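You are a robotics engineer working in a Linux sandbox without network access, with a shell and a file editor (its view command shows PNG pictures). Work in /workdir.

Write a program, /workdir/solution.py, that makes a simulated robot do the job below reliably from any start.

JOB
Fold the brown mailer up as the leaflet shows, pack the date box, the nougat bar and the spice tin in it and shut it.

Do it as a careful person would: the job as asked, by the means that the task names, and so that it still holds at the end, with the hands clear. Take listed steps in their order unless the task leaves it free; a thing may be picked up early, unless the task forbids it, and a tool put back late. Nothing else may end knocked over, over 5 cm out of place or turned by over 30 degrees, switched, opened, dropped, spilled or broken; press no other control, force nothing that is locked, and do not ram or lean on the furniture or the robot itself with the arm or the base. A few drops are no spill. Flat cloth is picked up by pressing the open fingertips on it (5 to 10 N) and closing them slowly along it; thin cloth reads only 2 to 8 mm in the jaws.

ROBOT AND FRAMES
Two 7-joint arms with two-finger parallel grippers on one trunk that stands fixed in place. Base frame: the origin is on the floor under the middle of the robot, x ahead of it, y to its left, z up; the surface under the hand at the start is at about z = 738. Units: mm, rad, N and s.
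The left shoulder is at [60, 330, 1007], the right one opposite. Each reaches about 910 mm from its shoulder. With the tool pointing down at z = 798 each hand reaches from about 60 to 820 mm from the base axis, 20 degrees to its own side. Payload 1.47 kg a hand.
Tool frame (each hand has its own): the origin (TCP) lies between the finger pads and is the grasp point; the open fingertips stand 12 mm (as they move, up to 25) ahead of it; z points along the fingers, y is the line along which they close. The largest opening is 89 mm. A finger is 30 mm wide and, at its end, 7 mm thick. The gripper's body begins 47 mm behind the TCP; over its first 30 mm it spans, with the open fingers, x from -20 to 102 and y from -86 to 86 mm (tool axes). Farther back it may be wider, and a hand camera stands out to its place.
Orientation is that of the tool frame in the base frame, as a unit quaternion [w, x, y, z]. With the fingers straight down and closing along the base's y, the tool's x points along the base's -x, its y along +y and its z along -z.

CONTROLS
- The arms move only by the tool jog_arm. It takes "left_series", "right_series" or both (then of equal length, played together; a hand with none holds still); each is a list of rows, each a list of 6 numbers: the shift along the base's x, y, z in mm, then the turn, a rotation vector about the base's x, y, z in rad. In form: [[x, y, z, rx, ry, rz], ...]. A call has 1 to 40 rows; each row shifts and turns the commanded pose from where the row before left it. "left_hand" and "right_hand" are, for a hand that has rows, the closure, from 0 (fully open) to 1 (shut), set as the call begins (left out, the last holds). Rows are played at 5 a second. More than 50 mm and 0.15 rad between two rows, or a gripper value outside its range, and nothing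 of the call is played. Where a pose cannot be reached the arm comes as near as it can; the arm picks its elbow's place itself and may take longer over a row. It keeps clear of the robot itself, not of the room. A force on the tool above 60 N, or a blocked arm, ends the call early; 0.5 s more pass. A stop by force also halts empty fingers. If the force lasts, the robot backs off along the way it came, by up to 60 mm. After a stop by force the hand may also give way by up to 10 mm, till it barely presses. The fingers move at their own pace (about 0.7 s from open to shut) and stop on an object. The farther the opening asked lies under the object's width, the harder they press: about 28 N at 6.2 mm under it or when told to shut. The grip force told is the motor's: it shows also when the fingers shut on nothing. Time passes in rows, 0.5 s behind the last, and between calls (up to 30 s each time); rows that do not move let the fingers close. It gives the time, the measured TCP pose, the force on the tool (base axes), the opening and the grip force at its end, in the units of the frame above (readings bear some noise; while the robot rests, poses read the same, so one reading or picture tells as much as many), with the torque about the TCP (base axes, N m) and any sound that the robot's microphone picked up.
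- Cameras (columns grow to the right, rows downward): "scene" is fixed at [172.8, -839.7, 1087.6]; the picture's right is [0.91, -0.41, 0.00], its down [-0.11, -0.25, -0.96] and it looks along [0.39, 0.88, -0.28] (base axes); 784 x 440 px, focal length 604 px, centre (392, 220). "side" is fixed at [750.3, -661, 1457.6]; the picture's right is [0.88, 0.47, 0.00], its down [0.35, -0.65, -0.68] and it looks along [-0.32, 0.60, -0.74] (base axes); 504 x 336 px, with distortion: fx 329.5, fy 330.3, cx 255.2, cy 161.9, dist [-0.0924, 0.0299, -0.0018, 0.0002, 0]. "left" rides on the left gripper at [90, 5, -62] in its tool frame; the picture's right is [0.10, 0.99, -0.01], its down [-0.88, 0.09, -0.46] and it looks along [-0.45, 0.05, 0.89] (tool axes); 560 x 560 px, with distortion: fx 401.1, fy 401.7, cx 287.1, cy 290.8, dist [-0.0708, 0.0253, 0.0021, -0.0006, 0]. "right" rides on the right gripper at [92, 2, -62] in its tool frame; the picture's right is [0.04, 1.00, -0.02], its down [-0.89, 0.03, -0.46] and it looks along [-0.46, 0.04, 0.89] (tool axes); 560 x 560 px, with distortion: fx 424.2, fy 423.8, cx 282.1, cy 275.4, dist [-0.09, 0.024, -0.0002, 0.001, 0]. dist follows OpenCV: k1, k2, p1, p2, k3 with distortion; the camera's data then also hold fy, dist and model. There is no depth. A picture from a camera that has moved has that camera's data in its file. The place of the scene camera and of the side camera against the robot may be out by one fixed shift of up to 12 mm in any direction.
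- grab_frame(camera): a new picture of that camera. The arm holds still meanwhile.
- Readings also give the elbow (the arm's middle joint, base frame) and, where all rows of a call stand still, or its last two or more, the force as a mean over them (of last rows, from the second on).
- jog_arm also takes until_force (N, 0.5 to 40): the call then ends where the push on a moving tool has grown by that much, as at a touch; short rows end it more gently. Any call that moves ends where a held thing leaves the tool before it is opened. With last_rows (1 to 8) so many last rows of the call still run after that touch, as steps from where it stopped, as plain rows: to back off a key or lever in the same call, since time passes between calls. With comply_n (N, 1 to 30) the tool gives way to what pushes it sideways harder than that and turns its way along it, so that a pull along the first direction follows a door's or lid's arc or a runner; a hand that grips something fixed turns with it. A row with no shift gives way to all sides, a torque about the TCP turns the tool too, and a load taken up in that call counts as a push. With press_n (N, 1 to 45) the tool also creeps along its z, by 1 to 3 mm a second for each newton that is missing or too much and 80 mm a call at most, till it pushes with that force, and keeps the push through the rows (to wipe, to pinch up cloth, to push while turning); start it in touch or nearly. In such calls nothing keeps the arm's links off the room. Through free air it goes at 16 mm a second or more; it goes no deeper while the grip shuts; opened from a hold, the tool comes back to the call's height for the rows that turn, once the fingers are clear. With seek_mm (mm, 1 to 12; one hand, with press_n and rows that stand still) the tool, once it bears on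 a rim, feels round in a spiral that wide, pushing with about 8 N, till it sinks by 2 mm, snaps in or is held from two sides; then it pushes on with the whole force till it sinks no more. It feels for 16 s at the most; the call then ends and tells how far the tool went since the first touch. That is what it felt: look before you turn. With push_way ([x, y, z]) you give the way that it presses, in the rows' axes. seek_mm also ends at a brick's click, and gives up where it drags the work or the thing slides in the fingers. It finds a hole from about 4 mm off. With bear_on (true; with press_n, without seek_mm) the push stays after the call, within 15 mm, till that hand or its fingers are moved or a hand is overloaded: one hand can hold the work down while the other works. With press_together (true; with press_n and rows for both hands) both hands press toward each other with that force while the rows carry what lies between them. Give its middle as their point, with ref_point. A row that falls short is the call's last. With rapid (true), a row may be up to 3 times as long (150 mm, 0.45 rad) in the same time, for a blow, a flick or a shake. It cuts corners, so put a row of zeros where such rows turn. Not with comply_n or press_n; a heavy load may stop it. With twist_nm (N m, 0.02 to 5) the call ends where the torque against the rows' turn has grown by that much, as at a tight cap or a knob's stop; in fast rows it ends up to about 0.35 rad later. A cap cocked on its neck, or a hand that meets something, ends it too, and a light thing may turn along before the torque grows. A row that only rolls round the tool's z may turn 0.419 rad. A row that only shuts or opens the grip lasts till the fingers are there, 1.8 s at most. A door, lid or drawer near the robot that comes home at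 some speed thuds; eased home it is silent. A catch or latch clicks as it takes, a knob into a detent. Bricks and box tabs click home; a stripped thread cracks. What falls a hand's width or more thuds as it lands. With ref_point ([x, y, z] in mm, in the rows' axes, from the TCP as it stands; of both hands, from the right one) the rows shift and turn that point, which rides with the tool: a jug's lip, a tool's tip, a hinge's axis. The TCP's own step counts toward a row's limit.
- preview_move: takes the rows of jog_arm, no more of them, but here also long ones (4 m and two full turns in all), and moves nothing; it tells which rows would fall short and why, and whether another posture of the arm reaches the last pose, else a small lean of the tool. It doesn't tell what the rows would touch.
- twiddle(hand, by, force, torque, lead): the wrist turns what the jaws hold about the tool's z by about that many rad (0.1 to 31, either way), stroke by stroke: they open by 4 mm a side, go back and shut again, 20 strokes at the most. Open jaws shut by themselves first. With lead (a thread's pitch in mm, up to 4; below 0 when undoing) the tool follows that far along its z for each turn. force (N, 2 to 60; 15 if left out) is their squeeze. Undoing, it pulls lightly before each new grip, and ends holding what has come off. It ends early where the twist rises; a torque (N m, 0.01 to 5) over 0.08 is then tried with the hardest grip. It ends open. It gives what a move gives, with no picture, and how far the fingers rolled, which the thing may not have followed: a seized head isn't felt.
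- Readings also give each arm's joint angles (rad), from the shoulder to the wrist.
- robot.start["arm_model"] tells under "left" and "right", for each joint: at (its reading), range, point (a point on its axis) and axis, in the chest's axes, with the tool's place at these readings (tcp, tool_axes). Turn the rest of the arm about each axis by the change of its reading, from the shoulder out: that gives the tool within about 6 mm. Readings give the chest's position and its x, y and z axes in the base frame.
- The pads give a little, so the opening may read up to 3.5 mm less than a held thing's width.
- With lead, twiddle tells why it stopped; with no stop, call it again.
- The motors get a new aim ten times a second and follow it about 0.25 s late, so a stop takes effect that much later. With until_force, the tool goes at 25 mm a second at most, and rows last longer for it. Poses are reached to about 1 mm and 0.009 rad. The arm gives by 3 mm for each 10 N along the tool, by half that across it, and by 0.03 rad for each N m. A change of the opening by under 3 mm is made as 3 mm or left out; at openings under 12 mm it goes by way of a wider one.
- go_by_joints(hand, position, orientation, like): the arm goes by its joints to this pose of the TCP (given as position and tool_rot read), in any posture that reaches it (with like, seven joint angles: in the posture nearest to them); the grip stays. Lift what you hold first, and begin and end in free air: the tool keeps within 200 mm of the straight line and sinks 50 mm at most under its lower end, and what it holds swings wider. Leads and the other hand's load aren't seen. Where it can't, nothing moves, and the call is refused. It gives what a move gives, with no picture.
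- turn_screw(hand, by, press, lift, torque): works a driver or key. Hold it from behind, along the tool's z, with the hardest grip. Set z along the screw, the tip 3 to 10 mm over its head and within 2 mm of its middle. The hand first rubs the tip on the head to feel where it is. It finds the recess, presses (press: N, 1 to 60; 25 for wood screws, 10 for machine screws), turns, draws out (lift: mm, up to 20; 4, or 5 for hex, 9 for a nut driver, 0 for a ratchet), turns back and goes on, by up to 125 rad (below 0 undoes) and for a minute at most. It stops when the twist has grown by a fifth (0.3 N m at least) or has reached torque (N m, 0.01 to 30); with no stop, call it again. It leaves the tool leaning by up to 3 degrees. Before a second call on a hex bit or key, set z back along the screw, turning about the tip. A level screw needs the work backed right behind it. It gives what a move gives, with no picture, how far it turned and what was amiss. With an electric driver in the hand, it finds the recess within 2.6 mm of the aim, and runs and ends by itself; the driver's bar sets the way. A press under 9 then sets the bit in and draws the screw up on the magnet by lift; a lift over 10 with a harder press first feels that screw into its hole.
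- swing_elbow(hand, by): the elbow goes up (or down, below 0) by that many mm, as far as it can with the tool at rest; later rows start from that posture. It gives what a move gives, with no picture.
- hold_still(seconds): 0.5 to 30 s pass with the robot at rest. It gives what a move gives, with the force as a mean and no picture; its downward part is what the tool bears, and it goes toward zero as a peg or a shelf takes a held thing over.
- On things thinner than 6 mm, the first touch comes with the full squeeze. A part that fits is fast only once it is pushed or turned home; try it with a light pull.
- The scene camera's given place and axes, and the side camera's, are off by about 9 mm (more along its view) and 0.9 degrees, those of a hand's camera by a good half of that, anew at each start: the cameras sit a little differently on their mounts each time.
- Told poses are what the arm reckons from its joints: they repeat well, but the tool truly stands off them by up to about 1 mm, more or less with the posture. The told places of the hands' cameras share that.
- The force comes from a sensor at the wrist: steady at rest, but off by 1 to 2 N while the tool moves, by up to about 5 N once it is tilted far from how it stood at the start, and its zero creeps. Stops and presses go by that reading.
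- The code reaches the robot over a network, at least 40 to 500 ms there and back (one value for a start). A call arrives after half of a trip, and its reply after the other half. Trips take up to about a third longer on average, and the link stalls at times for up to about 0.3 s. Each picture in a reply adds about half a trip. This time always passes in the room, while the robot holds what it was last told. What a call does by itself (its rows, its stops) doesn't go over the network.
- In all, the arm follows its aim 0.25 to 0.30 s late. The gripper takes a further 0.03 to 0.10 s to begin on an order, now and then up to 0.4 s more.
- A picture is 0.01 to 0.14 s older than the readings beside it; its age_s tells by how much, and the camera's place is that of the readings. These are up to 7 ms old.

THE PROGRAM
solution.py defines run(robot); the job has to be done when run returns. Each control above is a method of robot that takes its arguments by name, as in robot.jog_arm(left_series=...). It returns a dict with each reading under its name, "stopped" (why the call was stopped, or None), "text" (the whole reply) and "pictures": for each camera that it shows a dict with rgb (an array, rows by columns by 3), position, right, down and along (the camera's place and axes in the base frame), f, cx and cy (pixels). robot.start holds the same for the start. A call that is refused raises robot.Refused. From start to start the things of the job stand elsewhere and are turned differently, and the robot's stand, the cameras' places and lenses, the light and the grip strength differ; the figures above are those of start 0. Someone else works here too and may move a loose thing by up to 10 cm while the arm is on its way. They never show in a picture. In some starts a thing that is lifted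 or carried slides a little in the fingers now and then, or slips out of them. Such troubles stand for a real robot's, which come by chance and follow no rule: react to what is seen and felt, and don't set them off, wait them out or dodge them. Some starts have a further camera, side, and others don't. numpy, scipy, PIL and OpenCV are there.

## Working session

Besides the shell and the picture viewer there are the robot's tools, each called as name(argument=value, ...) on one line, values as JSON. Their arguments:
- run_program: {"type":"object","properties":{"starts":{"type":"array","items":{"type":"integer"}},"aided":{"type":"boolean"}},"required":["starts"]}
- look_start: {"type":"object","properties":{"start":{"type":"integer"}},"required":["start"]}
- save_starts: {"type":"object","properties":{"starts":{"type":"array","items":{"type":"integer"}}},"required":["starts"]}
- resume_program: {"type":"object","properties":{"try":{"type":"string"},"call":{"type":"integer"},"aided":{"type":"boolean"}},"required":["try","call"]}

Start 0 reads:
time_s: 0.0
left_position: [447.2, 118.2, 1016.9]
left_tool_rot: [0.0, -0.001, 1.0, 0.0]
left_wrist_force: [0.0, 0.0, 0.0]
left_ft_torque: [0.0, 0.0, 0.0]
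left_gripper_width: 88.7
left_finger_force: 0.2
left_joint angles: [0.586, -0.12, -0.082, 2.03, -0.01, 1.234, -2.632]
left_elbow: [75.9, 324.0, 1304.0]
right_position: [477.4, -368.8, 1059.0]
right_tool_rot: [0.0, 0.0, 1.0, 0.0]
right_wrist_force: [0.0, 0.0, 0.0]
right_ft_torque: [0.0, 0.0, 0.0]
right_gripper_width: 88.7
right_finger_force: 0.1
right_joint angles: [1.431, -0.728, -1.098, 1.95, -0.635, 1.576, -2.684]
right_elbow: [82.1, -511.8, 1242.0]
chest position: [-0.2, 0.1, 1007.0]
chest axes: [[1.0, 0.0004, 0.0], [-0.0004, 1.0, 0.0], [0.0, 0.0, 1.0]]
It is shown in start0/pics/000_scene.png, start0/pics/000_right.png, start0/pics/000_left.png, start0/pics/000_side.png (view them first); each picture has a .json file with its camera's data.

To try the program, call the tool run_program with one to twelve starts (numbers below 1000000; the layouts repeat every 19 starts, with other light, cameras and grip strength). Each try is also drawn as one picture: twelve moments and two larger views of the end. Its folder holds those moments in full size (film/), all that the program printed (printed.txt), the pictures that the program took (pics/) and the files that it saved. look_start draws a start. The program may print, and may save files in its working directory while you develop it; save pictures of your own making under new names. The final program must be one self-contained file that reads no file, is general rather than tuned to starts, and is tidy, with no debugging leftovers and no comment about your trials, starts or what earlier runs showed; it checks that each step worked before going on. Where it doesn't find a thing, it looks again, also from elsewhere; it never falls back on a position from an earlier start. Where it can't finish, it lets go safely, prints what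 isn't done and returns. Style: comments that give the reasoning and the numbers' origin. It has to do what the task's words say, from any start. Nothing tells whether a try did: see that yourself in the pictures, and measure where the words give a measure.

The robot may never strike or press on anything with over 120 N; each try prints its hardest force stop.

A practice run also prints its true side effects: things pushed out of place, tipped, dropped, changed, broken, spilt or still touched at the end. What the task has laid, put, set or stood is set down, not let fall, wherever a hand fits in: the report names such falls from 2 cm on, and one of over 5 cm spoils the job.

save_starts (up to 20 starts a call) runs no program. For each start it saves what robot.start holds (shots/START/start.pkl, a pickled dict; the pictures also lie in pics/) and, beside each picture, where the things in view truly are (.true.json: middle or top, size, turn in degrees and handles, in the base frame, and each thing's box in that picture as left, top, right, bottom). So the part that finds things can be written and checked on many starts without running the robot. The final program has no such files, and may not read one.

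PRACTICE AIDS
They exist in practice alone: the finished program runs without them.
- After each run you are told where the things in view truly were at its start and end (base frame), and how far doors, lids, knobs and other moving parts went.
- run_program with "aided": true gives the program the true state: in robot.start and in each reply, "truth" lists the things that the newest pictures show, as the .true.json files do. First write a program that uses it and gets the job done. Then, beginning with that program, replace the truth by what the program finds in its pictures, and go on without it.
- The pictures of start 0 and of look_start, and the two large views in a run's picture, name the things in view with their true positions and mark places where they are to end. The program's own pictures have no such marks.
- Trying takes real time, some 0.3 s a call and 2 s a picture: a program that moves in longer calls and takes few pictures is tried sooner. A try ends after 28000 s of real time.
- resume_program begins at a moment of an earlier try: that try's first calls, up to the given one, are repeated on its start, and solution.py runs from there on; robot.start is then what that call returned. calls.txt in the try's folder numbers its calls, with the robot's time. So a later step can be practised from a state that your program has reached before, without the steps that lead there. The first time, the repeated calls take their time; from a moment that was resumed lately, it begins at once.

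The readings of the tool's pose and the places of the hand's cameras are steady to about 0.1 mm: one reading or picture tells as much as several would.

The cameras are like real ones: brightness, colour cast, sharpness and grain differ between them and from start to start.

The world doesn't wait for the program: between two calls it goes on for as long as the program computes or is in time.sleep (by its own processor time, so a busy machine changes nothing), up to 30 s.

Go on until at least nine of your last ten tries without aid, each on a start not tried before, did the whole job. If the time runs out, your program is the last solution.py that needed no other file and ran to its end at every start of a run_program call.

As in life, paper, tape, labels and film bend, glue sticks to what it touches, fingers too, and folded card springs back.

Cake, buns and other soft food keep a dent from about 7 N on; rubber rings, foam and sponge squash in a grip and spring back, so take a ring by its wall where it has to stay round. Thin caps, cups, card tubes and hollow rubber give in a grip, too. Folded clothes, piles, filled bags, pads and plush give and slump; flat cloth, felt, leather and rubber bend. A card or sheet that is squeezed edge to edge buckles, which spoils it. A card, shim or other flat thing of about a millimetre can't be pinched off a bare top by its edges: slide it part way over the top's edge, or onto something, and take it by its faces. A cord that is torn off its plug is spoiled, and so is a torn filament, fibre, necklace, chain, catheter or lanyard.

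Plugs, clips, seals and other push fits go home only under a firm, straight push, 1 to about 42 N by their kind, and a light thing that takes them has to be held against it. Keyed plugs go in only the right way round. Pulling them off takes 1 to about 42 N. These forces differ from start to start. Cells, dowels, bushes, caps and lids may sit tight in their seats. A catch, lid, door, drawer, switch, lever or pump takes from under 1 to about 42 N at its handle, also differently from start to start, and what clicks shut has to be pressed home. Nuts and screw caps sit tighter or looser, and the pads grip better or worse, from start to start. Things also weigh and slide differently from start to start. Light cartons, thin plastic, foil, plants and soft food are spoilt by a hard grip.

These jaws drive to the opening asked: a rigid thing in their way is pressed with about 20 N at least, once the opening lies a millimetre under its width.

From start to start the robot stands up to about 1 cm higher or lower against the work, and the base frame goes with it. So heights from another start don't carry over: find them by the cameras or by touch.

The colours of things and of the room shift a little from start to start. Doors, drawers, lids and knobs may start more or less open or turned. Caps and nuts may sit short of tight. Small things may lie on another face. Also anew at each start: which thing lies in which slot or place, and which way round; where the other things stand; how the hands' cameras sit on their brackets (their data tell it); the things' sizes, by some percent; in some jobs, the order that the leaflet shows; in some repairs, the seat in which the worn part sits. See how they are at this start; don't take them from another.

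```bash
cd /workdir; ls -laR . | head -50; cat start0/pics/*.json; nproc; free -g; python3 -c "import cv2, scipy, numpy; print(cv2.__version__, scipy.__version__, numpy.__version__)"
```

```text
.:
total 16
drwxr-xr-x  4 agent agent 4096 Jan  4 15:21 .
drwxr-xr-x 22 root  root  4096 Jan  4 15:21 ..
drwxr-xr-x  2 agent agent 4096 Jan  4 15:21 pics
drwxr-xr-x  3 agent agent 4096 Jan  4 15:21 start0

./pics:
total 8
drwxr-xr-x 2 agent agent 4096 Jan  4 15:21 .
drwxr-xr-x 4 agent agent 4096 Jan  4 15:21 ..

./start0:
total 12
drwxr-xr-x 3 agent agent 4096 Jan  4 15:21 .
drwxr-xr-x 4 agent agent 4096 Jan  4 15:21 ..
drwxr-xr-x 2 agent agent 4096 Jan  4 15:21 pics

./start0/pics:
total 1608
drwxr-xr-x 2 agent agent   4096 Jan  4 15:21 .
drwxr-xr-x 3 agent agent   4096 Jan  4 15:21 ..
-rw-r--r-- 1 agent agent    273 Jan  1  1970 000_left.json
-rw-r--r-- 1 agent agent 473777 Jan  1  1970 000_left.png
-rw-r--r-- 1 agent agent    272 Jan  1  1970 000_right.json
-rw-r--r-- 1 agent agent 438864 Jan  1  1970 000_right.png
-rw-r--r-- 1 agent agent    197 Jan  1  1970 000_scene.json
-rw-r--r-- 1 agent agent 414951 Jan  1  1970 000_scene.png
-rw-r--r-- 1 agent agent    275 Jan  1  1970 000_side.json
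-rw-r--r-- 1 agent agent 282793 Jan  1  1970 000_side.png
{"position": [356.4, 123.0, 1079.0], "right": [-0.1017, 0.9948, 0.0085], "down": [0.885, 0.0866, 0.4574], "along": [0.4543, 0.054, -0.8892], "f": 401.1, "cx": 287.1, "cy": 290.8, "fy": 401.7, "dist": [-0.0708, 0.0253, 0.0021, -0.0006, 0], "model": "radial", "age_s": 0.104}{"position": [384.9, -367.2, 1119.2], "right": [-0.0411, 0.9989, 0.0216], "down": [0.8871, 0.0266, 0.4608], "along": [0.4597, 0.0381, -0.8873], "f": 424.2, "cx": 282.1, "cy": 275.4, "fy": 423.8, "dist": [-0.09, 0.024, -0.0002, 0.001, 0], "model": "radial", "age_s": 0.134}{"position": [172.8, -839.7, 1087.6], "right": [0.9133, -0.4073, 0.0], "down": [-0.1123, -0.2519, -0.9612], "along": [0.3915, 0.8779, -0.2758], "f": 604.4, "cx": 392.0, "cy": 220.0, "age_s": 0.111}{"position": [750.3, -661.0, 1457.6], "right": [0.8833, 0.4689, 0.0], "down": [0.3451, -0.6502, -0.6768], "along": [-0.3173, 0.5978, -0.7361], "f": 329.5, "cx": 255.2, "cy": 161.9, "fy": 330.3, "dist": [-0.0924, 0.0299, -0.0018, 0.0002, 0], "model": "radial", "age_s": 0.119}2
               total        used        free      shared  buff/cache   available
Mem:               3           0           3           0           0           3
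Swap:              0           0           0
4.12.0 1.16.1 2.3.5
```

View /workdir/start0/pics/000_scene.png

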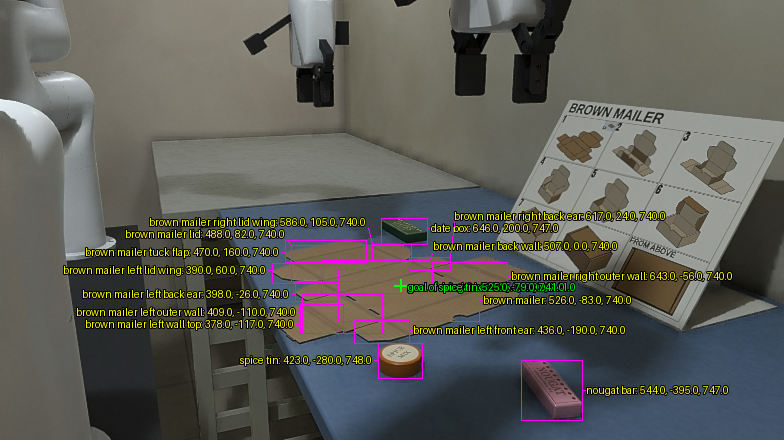

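View /workdir/start0/pics/000_right.png

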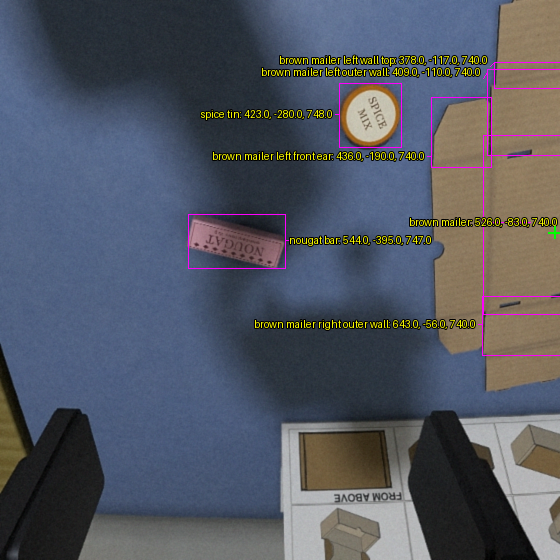

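View /workdir/start0/pics/000_left.png

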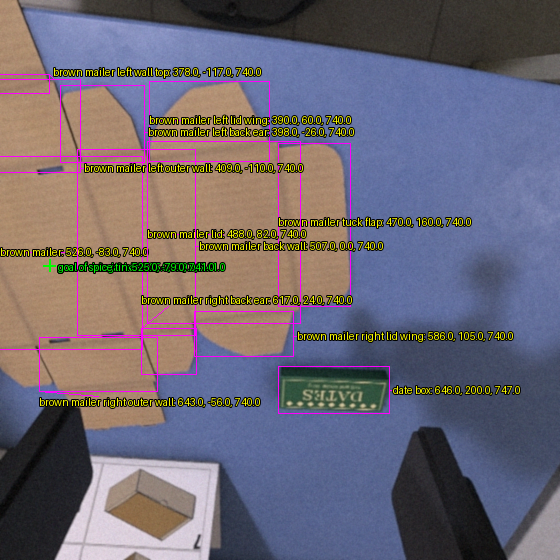

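View /workdir/start0/pics/000_side.png

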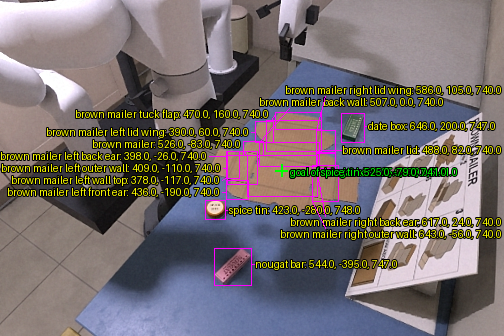

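save_starts(starts=[0,1,2,3,4,5,6,7,8,9,10,11,12,13,14,15,16,17,18])

```text
shots/0: start.pkl, pics/000_scene.true.json, pics/000_right.true.json, pics/000_left.true.json, pics/000_side.true.json
shots/1: start.pkl, pics/000_scene.true.json, pics/000_right.true.json, pics/000_left.true.json, pics/000_side.true.json
shots/2: start.pkl, pics/000_scene.true.json, pics/000_right.true.json, pics/000_left.true.json, pics/000_side.true.json
shots/3: start.pkl, pics/000_scene.true.json, pics/000_right.true.json, pics/000_left.true.json, pics/000_side.true.json
shots/4: start.pkl, pics/000_scene.true.json, pics/000_right.true.json, pics/000_left.true.json, pics/000_side.true.json
shots/5: start.pkl, pics/000_scene.true.json, pics/000_right.true.json, pics/000_left.true.json, pics/000_side.true.json
shots/6: start.pkl, pics/000_scene.true.json, pics/000_right.true.json, pics/000_left.true.json, pics/000_side.true.json
shots/7: start.pkl, pics/000_scene.true.json, pics/000_right.true.json, pics/000_left.true.json, pics/000_side.true.json
shots/8: start.pkl, pics/000_scene.true.json, pics/000_right.true.json, pics/000_left.true.json, pics/000_side.true.json
shots/9: start.pkl, pics/000_scene.true.json, pics/000_right.true.json, pics/000_left.true.json, pics/000_side.true.json
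shots/10: start.pkl, pics/000_scene.true.json, pics/000_right.true.json, pics/000_left.true.json, pics/000_side.true.json
shots/11: start.pkl, pics/000_scene.true.json, pics/000_right.true.json, pics/000_left.true.json, pics/000_side.true.json
shots/12: start.pkl, pics/000_scene.true.json, pics/000_right.true.json, pics/000_left.true.json, pics/000_side.true.json
shots/13: start.pkl, pics/000_scene.true.json, pics/000_right.true.json, pics/000_left.true.json, pics/000_side.true.json
shots/14: start.pkl, pics/000_scene.true.json, pics/000_right.true.json, pics/000_left.true.json, pics/000_side.true.json
shots/15: start.pkl, pics/000_scene.true.json, pics/000_right.true.json, pics/000_left.true.json, pics/000_side.true.json
shots/16: start.pkl, pics/000_scene.true.json, pics/000_right.true.json, pics/000_left.true.json, pics/000_side.true.json
shots/17: start.pkl, pics/000_scene.true.json, pics/000_right.true.json, pics/000_left.true.json, pics/000_side.true.json
shots/18: start.pkl, pics/000_scene.true.json, pics/000_right.true.json, pics/000_left.true.json, pics/000_side.true.json
```

```bash
cd /workdir; ls -R shots/0; cat shots/0/pics/000_side.true.json; echo; python3 -c "
import pickle
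d=pickle.load(open('shots/0/start.pkl','rb'))
for k,v in d.items():
    if k!='pictures': print(k,v)
for k,v in d['pictures'].items(): print(k,{a:(b if a!='rgb' else b.shape) for a,b in v.items()})
"; pip list 2>/dev/null
```

```text
shots/0:
pics
start.pkl

shots/0/pics:
000_left.json
000_left.png
000_left.true.json
000_right.json
000_right.png
000_right.true.json
000_scene.json
000_scene.png
000_scene.true.json
000_side.json
000_side.png
000_side.true.json
{"time_s": 0.0, "things": [{"name": "brown mailer", "centre": [526.0, -83.0, 740.0], "size": [181.0, 113.0, 3.0], "yaw": 13.0, "tilt": 0, "foot_top_z": [738.0, 741.0], "box": [247, 155, 317, 196]}, {"name": "date box", "centre": [646.0, 200.0, 747.0], "size": [115.0, 46.0, 18.0], "yaw": -87.0, "tilt": 0, "foot_top_z": [738.0, 756.0], "box": [341, 113, 364, 142]}, {"name": "brown mailer inside", "top": [525.0, -79.0, 741.0], "size": [137.0, 86.0], "yaw": 13.0}, {"name": "nougat bar", "centre": [544.0, -395.0, 747.0], "size": [90.0, 30.0, 18.0], "yaw": -104.0, "tilt": 0, "foot_top_z": [738.0, 756.0], "box": [214, 248, 251, 285]}, {"name": "spice tin", "centre": [423.0, -280.0, 748.0], "size": [50.0, 50.0, 18.0], "yaw": 29.0, "tilt": 0, "foot_top_z": [738.0, 757.0], "box": [205, 200, 225, 219]}, {"name": "brown mailer tuck flap", "centre": [470.0, 160.0, 740.0], "handles": [[466.0, 177.0, 740.0]], "moves": "turns", "axis": [0.97, 0.22, 0.0], "pivot": [476.0, 135.0, 740.0], "now": -0.0, "shut_open": [90.0, 0.0], "box": [275, 112, 321, 129]}, {"name": "brown mailer lid", "centre": [488.0, 82.0, 740.0], "moves": "turns", "axis": [0.97, 0.22, 0.0], "pivot": [500.0, 28.0, 740.0], "now": -0.0, "shut_open": [90.0, 0.0], "box": [266, 120, 321, 151]}, {"name": "brown mailer left lid wing", "centre": [390.0, 60.0, 740.0], "handles":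 [[368.0, 67.0, 740.0]], "moves": "turns", "axis": [-0.22, 0.97, 0.0], "pivot": [411.0, 63.0, 740.0], "now": 0.0, "shut_open": [90.0, 0.0], "box": [255, 121, 273, 142]}, {"name": "brown mailer back wall", "centre": [507.0, 0.0, 740.0], "moves": "turns", "axis": [0.97, 0.22, 0.0], "pivot": [513.0, -28.0, 740.0], "now": -0.0, "shut_open": [90.0, 0.0], "box": [259, 142, 319, 166]}, {"name": "brown mailer right lid wing", "centre": [586.0, 105.0, 740.0], "handles": [[603.0, 121.0, 740.0]], "moves": "turns", "axis": [0.22, -0.97, 0.0], "pivot": [566.0, 98.0, 740.0], "now": 0.0, "shut_open": [90.0, 0.0], "box": [316, 130, 335, 152]}, {"name": "brown mailer left back ear", "centre": [398.0, -26.0, 740.0], "handles": [[380.0, -35.0, 740.0]], "moves": "turns", "axis": [-0.22, 0.97, 0.0], "pivot": [422.0, -19.0, 740.0], "now": 0.0, "shut_open": [90.0, 0.0], "box": [243, 141, 263, 155]}, {"name": "brown mailer right back ear", "centre": [617.0, 24.0, 740.0], "handles": [[637.0, 25.0, 740.0]], "moves": "turns", "axis": [0.22, -0.97, 0.0], "pivot": [592.0, 20.0, 740.0], "now": 0.0, "shut_open": [90.0, 0.0], "box": [316, 153, 335, 168]}, {"name": "brown mailer left outer wall", "centre": [409.0, -110.0, 740.0], "moves": "turns", "axis": [-0.22, 0.97, 0.0], "pivot": [438.0, -104.0, 740.0], "now": -0.0, "shut_open": [90.0, 0.0], "box": [227, 151, 257, 184]}, {"name": "brown mailer left front ear", "centre": [436.0, -190.0, 740.0], "handles": [[416.0, -191.0, 740.0]], "moves": "turns", "axis": [-0.22, 0.97, 0.0], "pivot": [460.0, -187.0, 740.0], "now": -0.0, "shut_open": [90.0, 0.0], "box": [226, 180, 248, 199]}, {"name": "brown mailer left wall top", "centre": [378.0, -117.0, 740.0], "moves": "turns", "axis": [-0.22, 0.97, 0.0], "pivot": [381.0, -117.0, 740.0], "now": -0.0, "shut_open":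 [90.0, 0.0], "box": [226, 151, 239, 178]}, {"name": "brown mailer right outer wall", "centre": [643.0, -56.0, 740.0], "moves": "turns", "axis": [0.22, -0.97, 0.0], "pivot": [615.0, -63.0, 740.0], "now": -0.0, "shut_open": [90.0, 0.0], "box": [312, 165, 338, 201]}]}
stopped None
text time_s: 0.0
left_position: [447.2, 118.2, 1016.9]
left_tool_rot: [0.0, -0.001, 1.0, 0.0]
left_wrist_force: [0.0, 0.0, 0.0]
left_ft_torque: [0.0, 0.0, 0.0]
left_gripper_width: 88.7
left_finger_force: 0.2
left_joint angles: [0.586, -0.12, -0.082, 2.03, -0.01, 1.234, -2.632]
left_elbow: [75.9, 324.0, 1304.0]
right_position: [477.4, -368.8, 1059.0]
right_tool_rot: [0.0, 0.0, 1.0, 0.0]
right_wrist_force: [0.0, 0.0, 0.0]
right_ft_torque: [0.0, 0.0, 0.0]
right_gripper_width: 88.7
right_finger_force: 0.1
right_joint angles: [1.431, -0.728, -1.098, 1.95, -0.635, 1.576, -2.684]
right_elbow: [82.1, -511.8, 1242.0]
chest position: [-0.2, 0.1, 1007.0]
chest axes: [[1.0, 0.0004, 0.0], [-0.0004, 1.0, 0.0], [0.0, 0.0, 1.0]]
time_s 0.0
left_position [447.2, 118.2, 1016.9]
left_tool_rot [0.0, -0.001, 1.0, 0.0]
left_wrist_force [0.0, 0.0, 0.0]
left_ft_torque [0.0, 0.0, 0.0]
left_gripper_width 88.7
left_finger_force 0.2
left_joint angles [0.586, -0.12, -0.082, 2.03, -0.01, 1.234, -2.632]
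left_elbow [75.9, 324.0, 1304.0]
right_position [477.4, -368.8, 1059.0]
right_tool_rot [0.0, 0.0, 1.0, 0.0]
right_wrist_force [0.0, 0.0, 0.0]
right_ft_torque [0.0, 0.0, 0.0]
right_gripper_width 88.7
right_finger_force 0.1
right_joint angles [1.431, -0.728, -1.098, 1.95, -0.635, 1.576, -2.684]
right_elbow [82.1, -511.8, 1242.0]
chest position [-0.2, 0.1, 1007.0]
chest axes [[1.0, 0.0004, 0.0], [-0.0004, 1.0, 0.0], [0.0, 0.0, 1.0]]
arm_model {'left': {'at': [0.5873, -0.1213, -0.08221, 2.02929, -0.0103, 1.2336, -2.63196], 'range': [[-3.05433, 3.05433], [-2.02458, 2.05949], [-3.05433, 3.05433], [-0.05236, 3.15905], [-3.05433, 3.05433], [-1.65806, 3.10669], [-3.05433, 3.05433]], 'point': [[60.0, 330.0, 0.0], [60.0, 330.0, 0.0], [30.5, 349.6, 290.9], [76.1, 324.4, 297.2], [381.1, 155.1, 256.9], [381.1, 155.1, 256.9], [447.4, 118.1, 159.8]], 'axis': [[0.0, 0.0, -1.0], [0.5541, 0.8324, 0.0], [0.1007, -0.067, -0.9927], [0.4843, 0.8748, -0.0099], [-0.8239, 0.4599, 0.3312], [0.4874, 0.8732, -0.0002], [0.0004, 0.0, 1.0]], 'slides': [False, False, False, False, False, False, False], 'tcp': [447.4, 118.1, 10.0], 'tool_axes': [[-1.0, -0.0006, 0.0004], [-0.0006, 1.0, 0.0], [-0.0004, 0.0, -1.0]]}, 'right': {'at': [1.43082, -0.72867, -1.09834, 1.95023, -0.63565, 1.57568, -2.68484], 'range': [[-3.05433, 3.05433], [-2.02458, 2.05949], [-3.05433, 3.05433], [-0.05236, 3.15905], [-3.05433, 3.05433], [-1.65806, 3.10669], [-3.05433, 3.05433]], 'point': [[60.0, -330.0, 0.0], [60.0, -330.0, 0.0], [32.8, -523.2, 218.6], [81.5, -512.1, 234.5], [408.9, -402.4, 298.7], [408.9, -402.4, 298.7], [477.2, -369.0, 201.7]], 'axis': [[0.0, 0.0, 1.0], [-0.9902, 0.1396, 0.0], [-0.0929, -0.6593, 0.7461], [-0.3579, 0.7214, 0.5929], [0.8975, 0.441, 0.0051], [-0.441, 0.8975, -0.001], [0.0007, -0.0008, -1.0]], 'slides':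 [False, False, False, False, False, False, False], 'tcp': [477.3, -369.1, 51.9], 'tool_axes': [[-1.0, 0.0, -0.0007], [0.0, 1.0, -0.0008], [0.0007, -0.0008, -1.0]]}}
scene {'position': array([ 172.8, -839.7, 1087.6]), 'right': array([ 0.9133, -0.4073,  0.    ]), 'down': array([-0.1123, -0.2519, -0.9612]), 'along': array([ 0.3915,  0.8779, -0.2758]), 'f': 604.4, 'cx': 392.0, 'cy': 220.0, 'age_s': 0.111, 'rgb': (440, 784, 3)}
right {'position': array([ 384.9, -367.2, 1119.2]), 'right': array([-0.0411,  0.9989,  0.0216]), 'down': array([0.8871, 0.0266, 0.4608]), 'along': array([ 0.4597,  0.0381, -0.8873]), 'f': 424.2, 'cx': 282.1, 'cy': 275.4, 'fy': 423.8, 'dist': array([-0.09  ,  0.024 , -0.0002,  0.001 ,  0.    ]), 'model': 'radial', 'age_s': 0.134, 'rgb': (560, 560, 3)}
left {'position': array([ 356.4,  123. , 1079. ]), 'right': array([-0.1017,  0.9948,  0.0085]), 'down': array([0.885 , 0.0866, 0.4574]), 'along': array([ 0.4543,  0.054 , -0.8892]), 'f': 401.1, 'cx': 287.1, 'cy': 290.8, 'fy': 401.7, 'dist': array([-0.0708,  0.0253,  0.0021, -0.0006,  0.    ]), 'model': 'radial', 'age_s': 0.104, 'rgb': (560, 560, 3)}
side {'position': array([ 750.3, -661. , 1457.6]), 'right': array([0.8833, 0.4689, 0.    ]), 'down': array([ 0.3451, -0.6502, -0.6768]), 'along': array([-0.3173,  0.5978, -0.7361]), 'f': 329.5, 'cx': 255.2, 'cy': 161.9, 'fy': 330.3, 'dist': array([-0.0924,  0.0299, -0.0018,  0.0002,  0.    ]), 'model': 'radial', 'age_s': 0.119, 'rgb': (336, 504, 3)}
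```

View /workdir/tmp/sides.png

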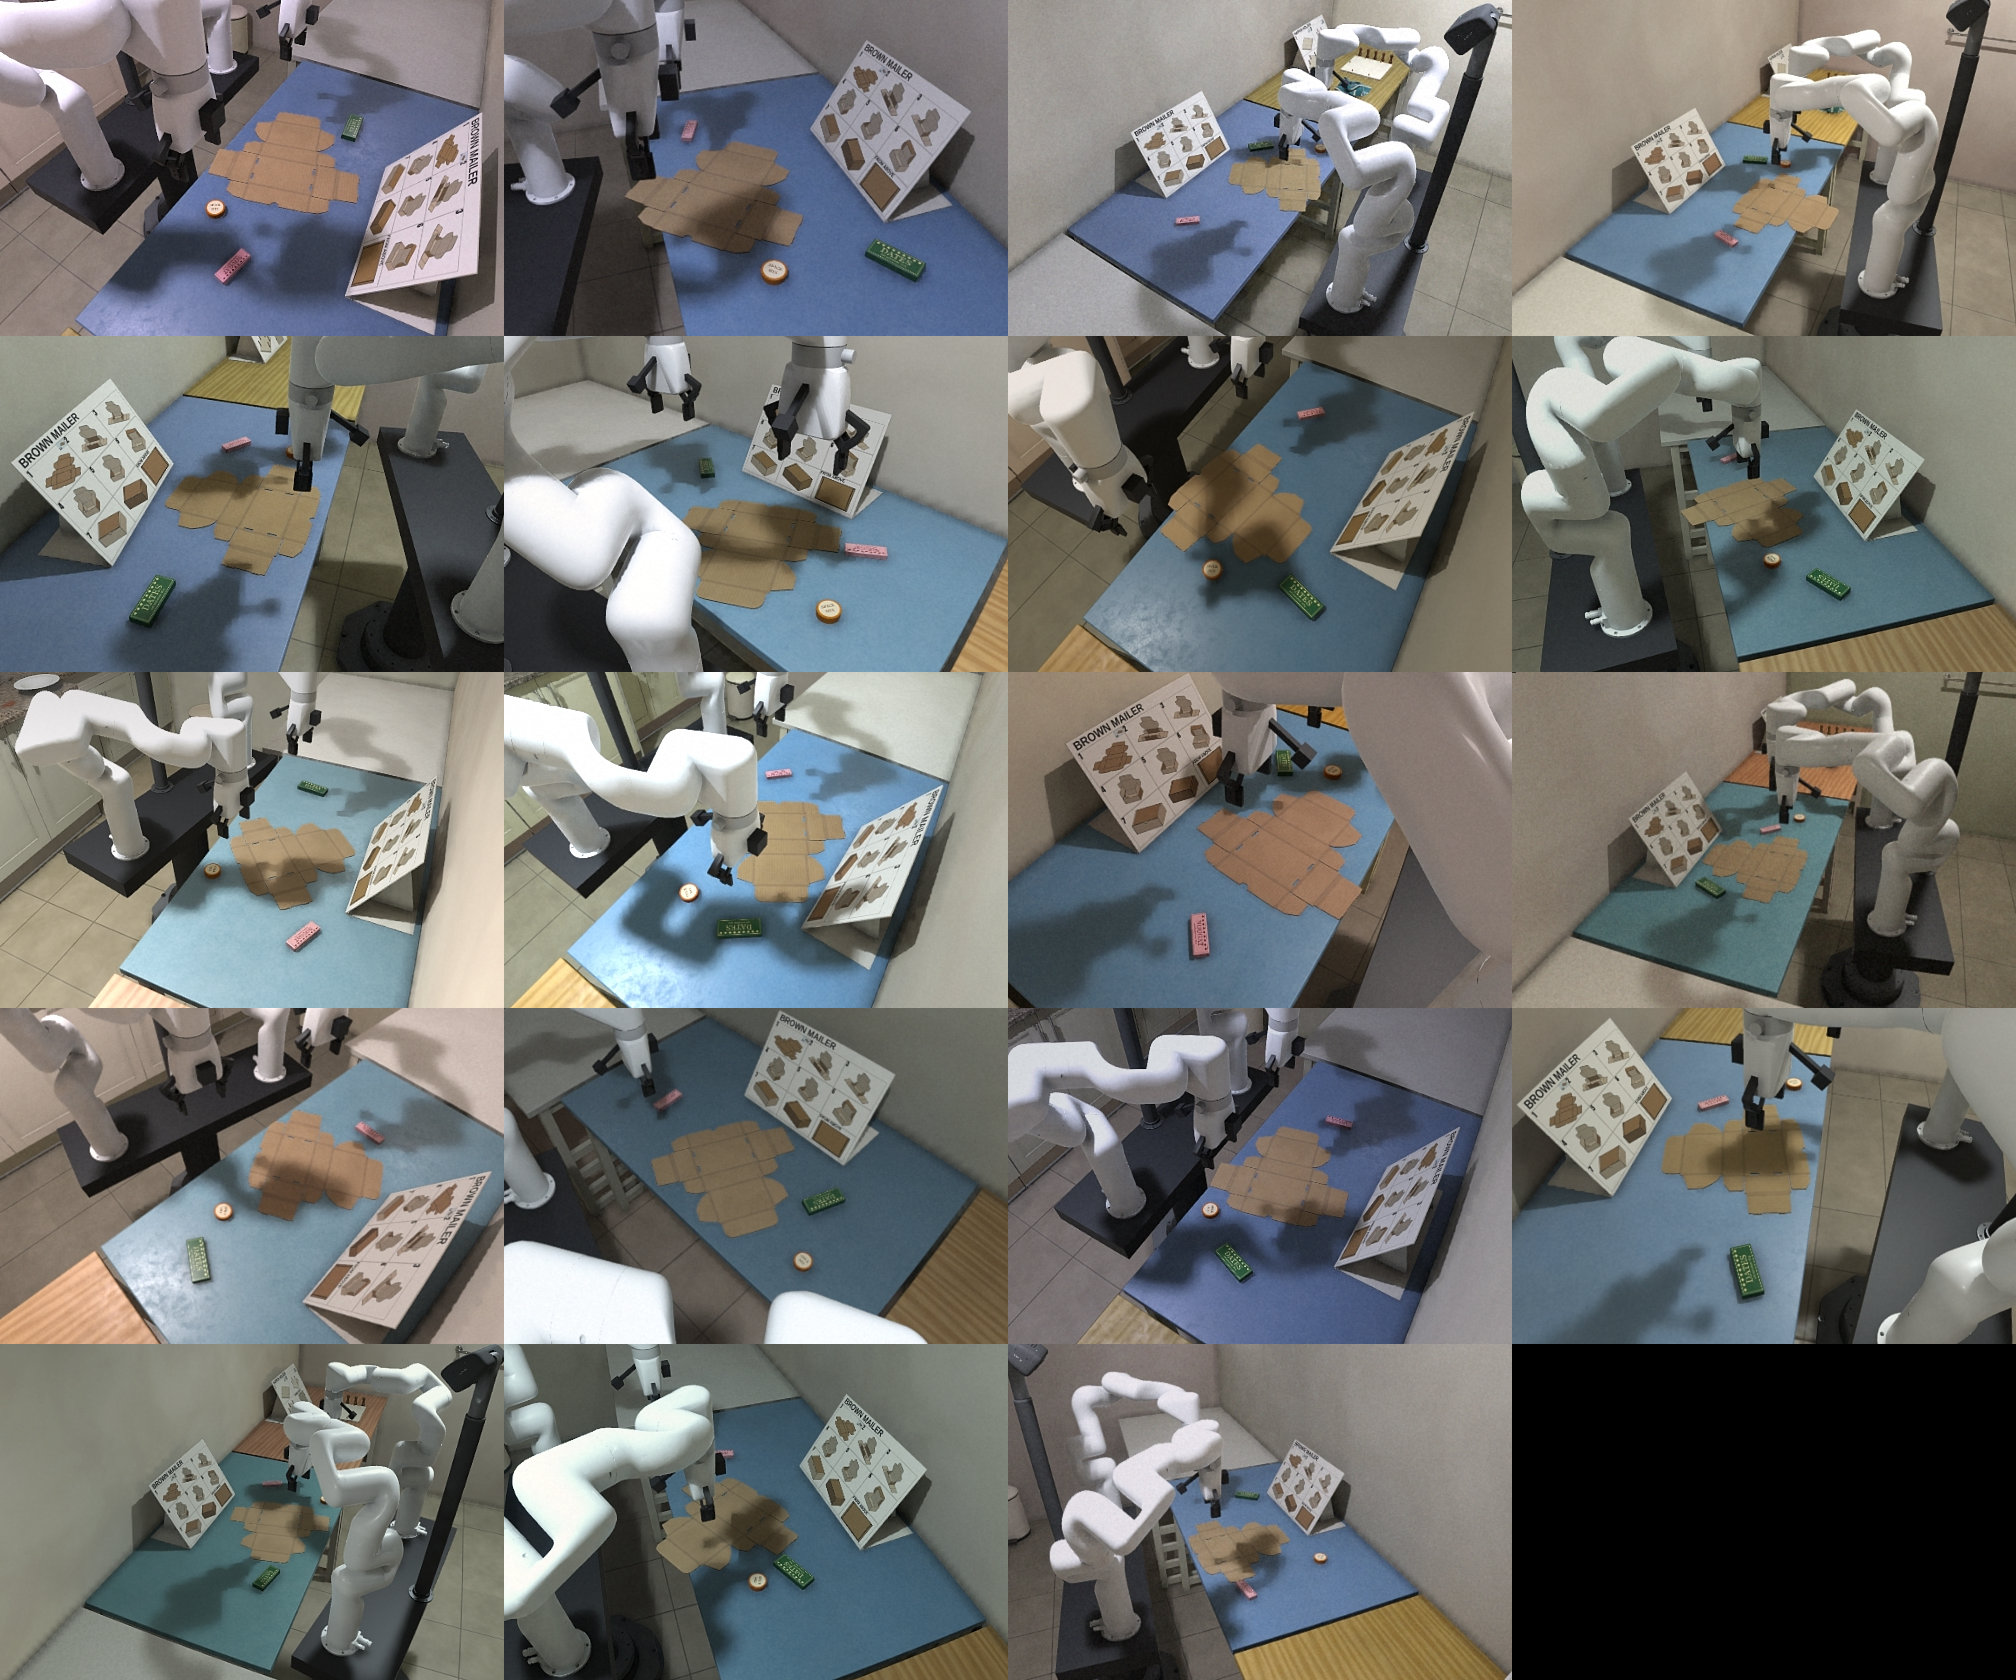

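View /workdir/tmp/leaf.png

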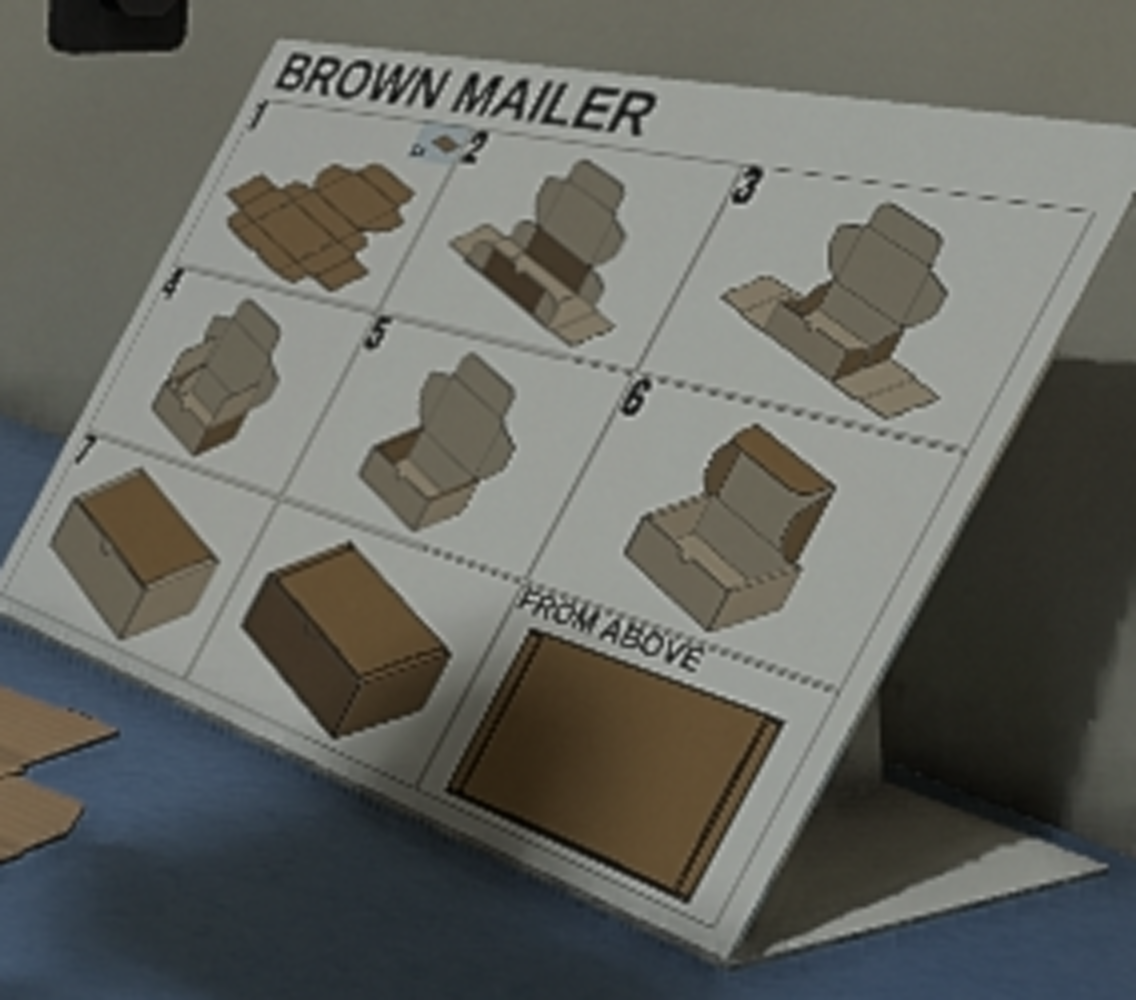

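```bash
cd /workdir; python3 -c "
import mujoco; print(mujoco.__version__)
import importlib.metadata as m
print([(d.metadata['Name'],d.version) for d in m.distributions()])
"
python3 -c "
import json,glob,numpy as np
from collections import defaultdict
A=defaultdict(lambda: defaultdict(list))
for s in range(19):
    T={}
    for f in glob.glob(f'shots/{s}/pics/*.true.json'):
        for t in json.load(open(f))['things']: T[t['name']]=t
    m=T['brown mailer']; c=np.array(m['centre']); 
    d=np.array(T['brown mailer lid']['centre'])-c
    if 'brown mailer tuck flap' in T: d=np.array(T['brown mailer tuck flap']['centre'])-c
    a=np.arctan2(d[1],d[0])-np.pi/2
    R=np.array([[np.cos(a),-np.sin(a),0],[np.sin(a),np.cos(a),0],[0,0,1]])
    for n,t in T.items():
        if 'pivot' in t:
            A[n]['c'].append(R.T@(t['centre']-c)); A[n]['p'].append(R.T@(t['pivot']-c)); A[n]['ax'].append(R.T@t['axis']); A[n]['now'].append([t['now']]); A[n]['so'].append(t['shut_open'])
            if 'handles' in t: A[n]['h'].append(R.T@(t['handles'][0]-c))
for n in A:
    print(n,len(A[n]['c']),{k:np.round(np.mean(v,0),1).tolist() for k,v in A[n].items()}, np.round(np.std(A[n]['p'],0),1), np.ptp(A[n]['now']))
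"
```

```text
3.10.0
[('opencv-python-headless', '4.12.0.88'), ('PyOpenGL', '3.1.10'), ('scipy', '1.16.1'), ('pillow', '12.3.0'), ('fsspec', '2024.12.0'), ('numpy', '2.3.5'), ('absl-py', '2.2.2'), ('glfw', '2.10.0'), ('mujoco', '3.10.0'), ('etils', '1.12.0'), ('typing_extensions', '4.15.0'), ('importlib_resources', '6.4.4'), ('zipp', '3.21.0')]Traceback (most recent call last):
  File "<string>", line 10, in <module>
    d=np.array(T['brown mailer lid']['centre'])-c
               ~^^^^^^^^^^^^^^^^^^^^
KeyError: 'brown mailer lid'
```

```bash
cd /workdir; cat > tmp/parts.py <<'E'
import json,glob,numpy as np
from collections import defaultdict
A=defaultdict(lambda: defaultdict(list))
for s in range(19):
    T={}
    for f in glob.glob(f'shots/{s}/pics/*.true.json'):
        for t in json.load(open(f))['things']: T[t['name']]=t
    m=T['brown mailer']; c=np.array(m['centre']); 
    a=np.radians(m['yaw'])
    R=np.array([[np.cos(a),-np.sin(a),0],[np.sin(a),np.cos(a),0],[0,0,1]])
    for n,t in T.items():
        if 'pivot' in t:
            A[n]['c'].append(R.T@(t['centre']-c)); A[n]['p'].append(R.T@(t['pivot']-c)); A[n]['ax'].append(R.T@t['axis']); A[n]['now'].append([t['now']]); A[n]['so'].append(t['shut_open'])
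            if 'handles' in t: A[n]['h'].append(R.T@(t['handles'][0]-c))
for n in A:
    print(n[13:],len(A[n]['c']),{k:np.round(np.mean(v,0),1).tolist() for k,v in A[n].items()}, np.round(np.std(A[n]['p'],0),1), np.ptp(A[n]['now']))
E
python3 tmp/parts.py
python3 -c "
import cv2,numpy as np
ims=[cv2.resize(cv2.imread(f'shots/{s}/pics/000_scene.png'),(490,275)) for s in range(19)]+[np.zeros((275,490,3),np.uint8)]
cv2.imwrite('tmp/scenes.png',np.vstack([np.hstack(ims[i*4:i*4+4]) for i in range(5)]))
import pickle
for s in range(19):
    d=pickle.load(open(f'shots/{s}/start.pkl','rb'))
    print(s,d['left_position'],d['left_tool_rot'],d['right_position'],d['right_tool_rot'],d['pictures']['scene']['position'],list(d['pictures']),d['chest position'])
"
```

```text
tuck flap 9 {'c': [-0.6, 249.5, 0.0], 'p': [-0.3, 224.0, 0.0], 'ax': [1.0, 0.0, 0.0], 'now': [0.0], 'so': [90.0, 0.0], 'h': [-0.5, 267.2, 0.0]} [0.9 0.5 0. ] 0.0
lid 12 {'c': [-0.1, 169.6, 0.0], 'p': [-0.0, 114.4, 0.0], 'ax': [1.0, 0.0, 0.0], 'now': [0.0], 'so': [90.0, 0.0]} [0.5 0.4 0. ] 0.0
left lid wing 12 {'c': [-100.8, 169.9, 0.0], 'p': [-79.6, 167.7, 0.0], 'ax': [-0.0, 1.0, 0.0], 'now': [0.0], 'so': [90.0, 0.0], 'h': [-120.5, 181.7, 0.0]} [0.9 0.6 0. ] 0.0
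back wall 13 {'c': [0.1, 85.6, 0.0], 'p': [-0.0, 56.4, 0.0], 'ax': [1.0, 0.0, 0.0], 'now': [0.0], 'so': [90.0, 0.0]} [0.2 0.4 0. ] 0.0
right lid wing 11 {'c': [100.7, 170.4, 0.0], 'p': [79.3, 167.9, 0.0], 'ax': [0.0, -1.0, 0.0], 'now': [0.0], 'so': [90.0, 0.0], 'h': [120.4, 182.3, 0.0]} [0.9 0.7 0. ] 0.0
left back ear 16 {'c': [-112.2, 84.1, 0.0], 'p': [-87.3, 86.1, 0.0], 'ax': [-0.0, 1.0, 0.0], 'now': [0.0], 'so': [90.0, 0.0], 'h': [-131.7, 80.0, 0.0]} [0.4 0.5 0. ] 0.0
right back ear 16 {'c': [112.2, 84.3, 0.0], 'p': [87.4, 86.4, 0.0], 'ax': [0.0, -1.0, 0.0], 'now': [0.0], 'so': [90.0, 0.0], 'h': [131.9, 80.6, 0.0]} [0.5 0.6 0. ] 0.0
left outer wall 15 {'c': [-119.8, -0.1, 0.0], 'p': [-90.7, -0.2, 0.0], 'ax': [-0.0, 1.0, 0.0], 'now': [0.0], 'so': [90.0, 0.0]} [0.2 0.7 0. ] 0.0
left front ear 15 {'c': [-112.0, -84.3, 0.0], 'p': [-87.1, -86.3, 0.0], 'ax': [-0.0, 1.0, 0.0], 'now': [0.0], 'so': [90.0, 0.0], 'h': [-131.5, -80.4, 0.0]} [0.6 0.4 0. ] 0.0
left wall top 14 {'c': [-152.2, -0.1, 0.0], 'p': [-148.6, -0.2, 0.0], 'ax': [-0.0, 1.0, 0.0], 'now': [0.0], 'so': [90.0, 0.0]} [0.3 0.6 0. ] 0.0
right outer wall 14 {'c': [120.0, 0.2, 0.0], 'p': [90.9, 0.0, 0.0], 'ax': [0.0, -1.0, 0.0], 'now': [0.0], 'so': [90.0, 0.0]} [0.2 0.7 0. ] 0.0
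left inner wall 11 {'c': [-184.0, -0.2, 0.0], 'p': [-155.4, -0.1, 0.0], 'ax': [-0.0, 1.0, 0.0], 'now': [0.0], 'so': [90.0, 0.0], 'h': [-204.7, -0.0, 0.0]} [0.4 0.9 0. ] 0.0
front wall 14 {'c': [0.4, -85.1, 0.0], 'p': [0.4, -56.4, 0.0], 'ax': [-1.0, -0.0, 0.0], 'now': [0.0], 'so': [90.0, 0.0]} [0.5 0.4 0. ] 0.0
right front ear 11 {'c': [112.6, -83.8, 0.0], 'p': [87.7, -86.0, 0.0], 'ax': [0.0, -1.0, 0.0], 'now': [0.0], 'so': [90.0, 0.0], 'h': [132.2, -79.9, 0.0]} [0.7 0.5 0. ] 0.0
right wall top 14 {'c': [152.5, 0.4, 0.0], 'p': [149.0, 0.4, 0.0], 'ax': [0.0, -1.0, 0.0], 'now': [0.0], 'so': [90.0, 0.0]} [0.2 0.9 0. ] 0.0
right inner wall 12 {'c': [184.4, 0.5, 0.0], 'p': [155.8, 0.1, 0.0], 'ax': [0.0, -1.0, 0.0], 'now': [0.0], 'so': [90.0, 0.0], 'h': [205.1, 0.4, 0.0]} [0.3 1.  0. ] 0.0
0 [447.2, 118.2, 1016.9] [0.0, -0.001, 1.0, 0.0] [477.4, -368.8, 1059.0] [0.0, 0.0, 1.0, 0.0] [ 172.8 -839.7 1087.6] ['scene', 'right', 'left', 'side'] [-0.2, 0.1, 1007.0]
1 [411.3, 340.7, 1023.7] [0.0, 0.001, 1.0, 0.0] [388.3, -46.7, 1083.5] [-0.001, 0.001, 1.0, -0.001] [  17.1 1007.  1074.6] ['scene', 'right', 'left', 'side'] [0.0, -0.0, 1007.1]
2 [381.4, 89.8, 1061.3] [-0.001, -0.002, 1.0, 0.0] [422.7, -336.7, 1046.9] [0.0, 0.001, 1.0, 0.0] [ 384.9  826.5 1054.2] ['scene', 'right', 'left', 'side'] [-0.0, -0.0, 1007.1]
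3 [450.6, 105.3, 1029.5] [0.0, 0.0, 1.0, 0.0] [463.3, -220.5, 1036.8] [-0.001, 0.001, 1.0, 0.0] [ 458.   808.6 1079.2] ['scene', 'right', 'left', 'side'] [-0.1, -0.0, 1006.9]
4 [452.1, 214.7, 989.7] [0.0, 0.0, 1.0, 0.0] [439.3, -147.8, 1038.3] [0.001, 0.0, 1.0, -0.001] [ 296.6 -740.2 1112.5] ['scene', 'right', 'left', 'side'] [-0.0, 0.1, 1007.1]
5 [462.9, 3.6, 1060.3] [0.0, 0.0, 1.0, 0.0] [373.5, -381.5, 1077.4] [0.0, 0.001, 1.0, 0.001] [ 333.3  721.5 1150.1] ['scene', 'right', 'left', 'side'] [-0.0, 0.2, 1007.2]
6 [462.5, -17.8, 1003.1] [0.0, 0.0, 1.0, 0.001] [438.3, -467.8, 1016.7] [0.0, -0.001, 1.0, 0.0] [ 346.3  714.  1221.8] ['scene', 'right', 'left', 'side'] [-0.1, 0.0, 1007.2]
7 [405.8, 222.6, 1063.4] [0.0, 0.0, 1.0, 0.0] [441.2, -140.1, 999.9] [0.001, -0.001, 1.0, 0.0] [  11.3  742.3 1150.8] ['scene', 'right', 'left', 'side'] [0.0, 0.1, 1006.9]
8 [452.0, 100.7, 1043.9] [0.0, -0.001, 1.0, 0.0] [458.0, -274.7, 980.4] [0.001, 0.0, 1.0, 0.0] [  78.3 -871.3 1199.1] ['scene', 'right', 'left', 'side'] [0.0, 0.0, 1006.8]
9 [438.0, 149.4, 1041.8] [0.0, 0.0, 1.0, 0.0] [610.3, -250.3, 980.4] [0.0, 0.001, 1.0, 0.0] [ 321.8  790.8 1156.1] ['scene', 'right', 'left', 'side'] [0.1, 0.0, 1006.9]
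10 [456.4, 76.6, 1044.2] [0.0, 0.001, 1.0, 0.0] [461.1, -291.6, 996.1] [0.001, 0.0, 1.0, -0.001] [ 105.8 -851.3 1077.9] ['scene', 'right', 'left', 'side'] [0.0, -0.2, 1007.1]
11 [422.0, 189.9, 1038.8] [0.0, 0.001, 1.0, 0.0] [528.0, -222.4, 996.1] [0.001, 0.001, 1.0, 0.001] [ 238.8  734.1 1242.6] ['scene', 'right', 'left', 'side'] [0.0, -0.0, 1007.0]
12 [409.7, 216.6, 1071.8] [0.0, -0.001, 1.0, -0.001] [377.6, -103.8, 1067.2] [0.0, 0.0, 1.0, 0.0] [ 122.5 -700.9 1064.9] ['scene', 'right', 'left', 'side'] [-0.0, 0.0, 1007.0]
13 [440.6, 300.6, 1004.4] [0.0, 0.0, 1.0, -0.001] [391.2, -554.7, 1083.5] [0.0, 0.003, 1.0, 0.001] [ -68.9 1174.3 1157.6] ['scene', 'right', 'left', 'side'] [-0.1, 0.1, 1007.0]
14 [383.4, 75.1, 1080.4] [-0.003, -0.002, 1.0, -0.001] [390.0, -249.5, 1075.5] [0.0, -0.001, 1.0, 0.0] [ 312.9  771.8 1193.2] ['scene', 'right', 'left', 'side'] [-0.1, 0.1, 1007.2]
15 [435.0, 158.8, 1065.4] [0.0, 0.0, 1.0, 0.0] [399.3, -234.2, 1058.4] [0.001, 0.0, 1.0, 0.001] [ 111.2 -768.6 1223.8] ['scene', 'right', 'left', 'side'] [-0.0, -0.0, 1006.9]
16 [390.7, 34.4, 1059.8] [0.0, 0.0, 1.0, 0.0] [482.8, -427.0, 1061.3] [0.0, 0.001, 1.0, 0.0] [  49.6  632.8 1258.3] ['scene', 'right', 'left', 'side'] [0.1, -0.1, 1007.0]
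17 [422.4, 189.8, 1061.9] [0.0, -0.001, 1.0, 0.0] [462.4, -208.2, 1010.2] [0.0, 0.001, 1.0, 0.0] [ 249.8  708.4 1152.6] ['scene', 'right', 'left', 'side'] [0.0, 0.1, 1006.9]
18 [426.0, 180.5, 1043.8] [0.0, 0.0, 1.0, 0.0] [408.6, -217.3, 1060.9] [0.0, 0.0, 1.0, 0.0] [ 394.4  842.  1217.7] ['scene', 'right', 'left', 'side'] [-0.1, 0.0, 1007.0]
```

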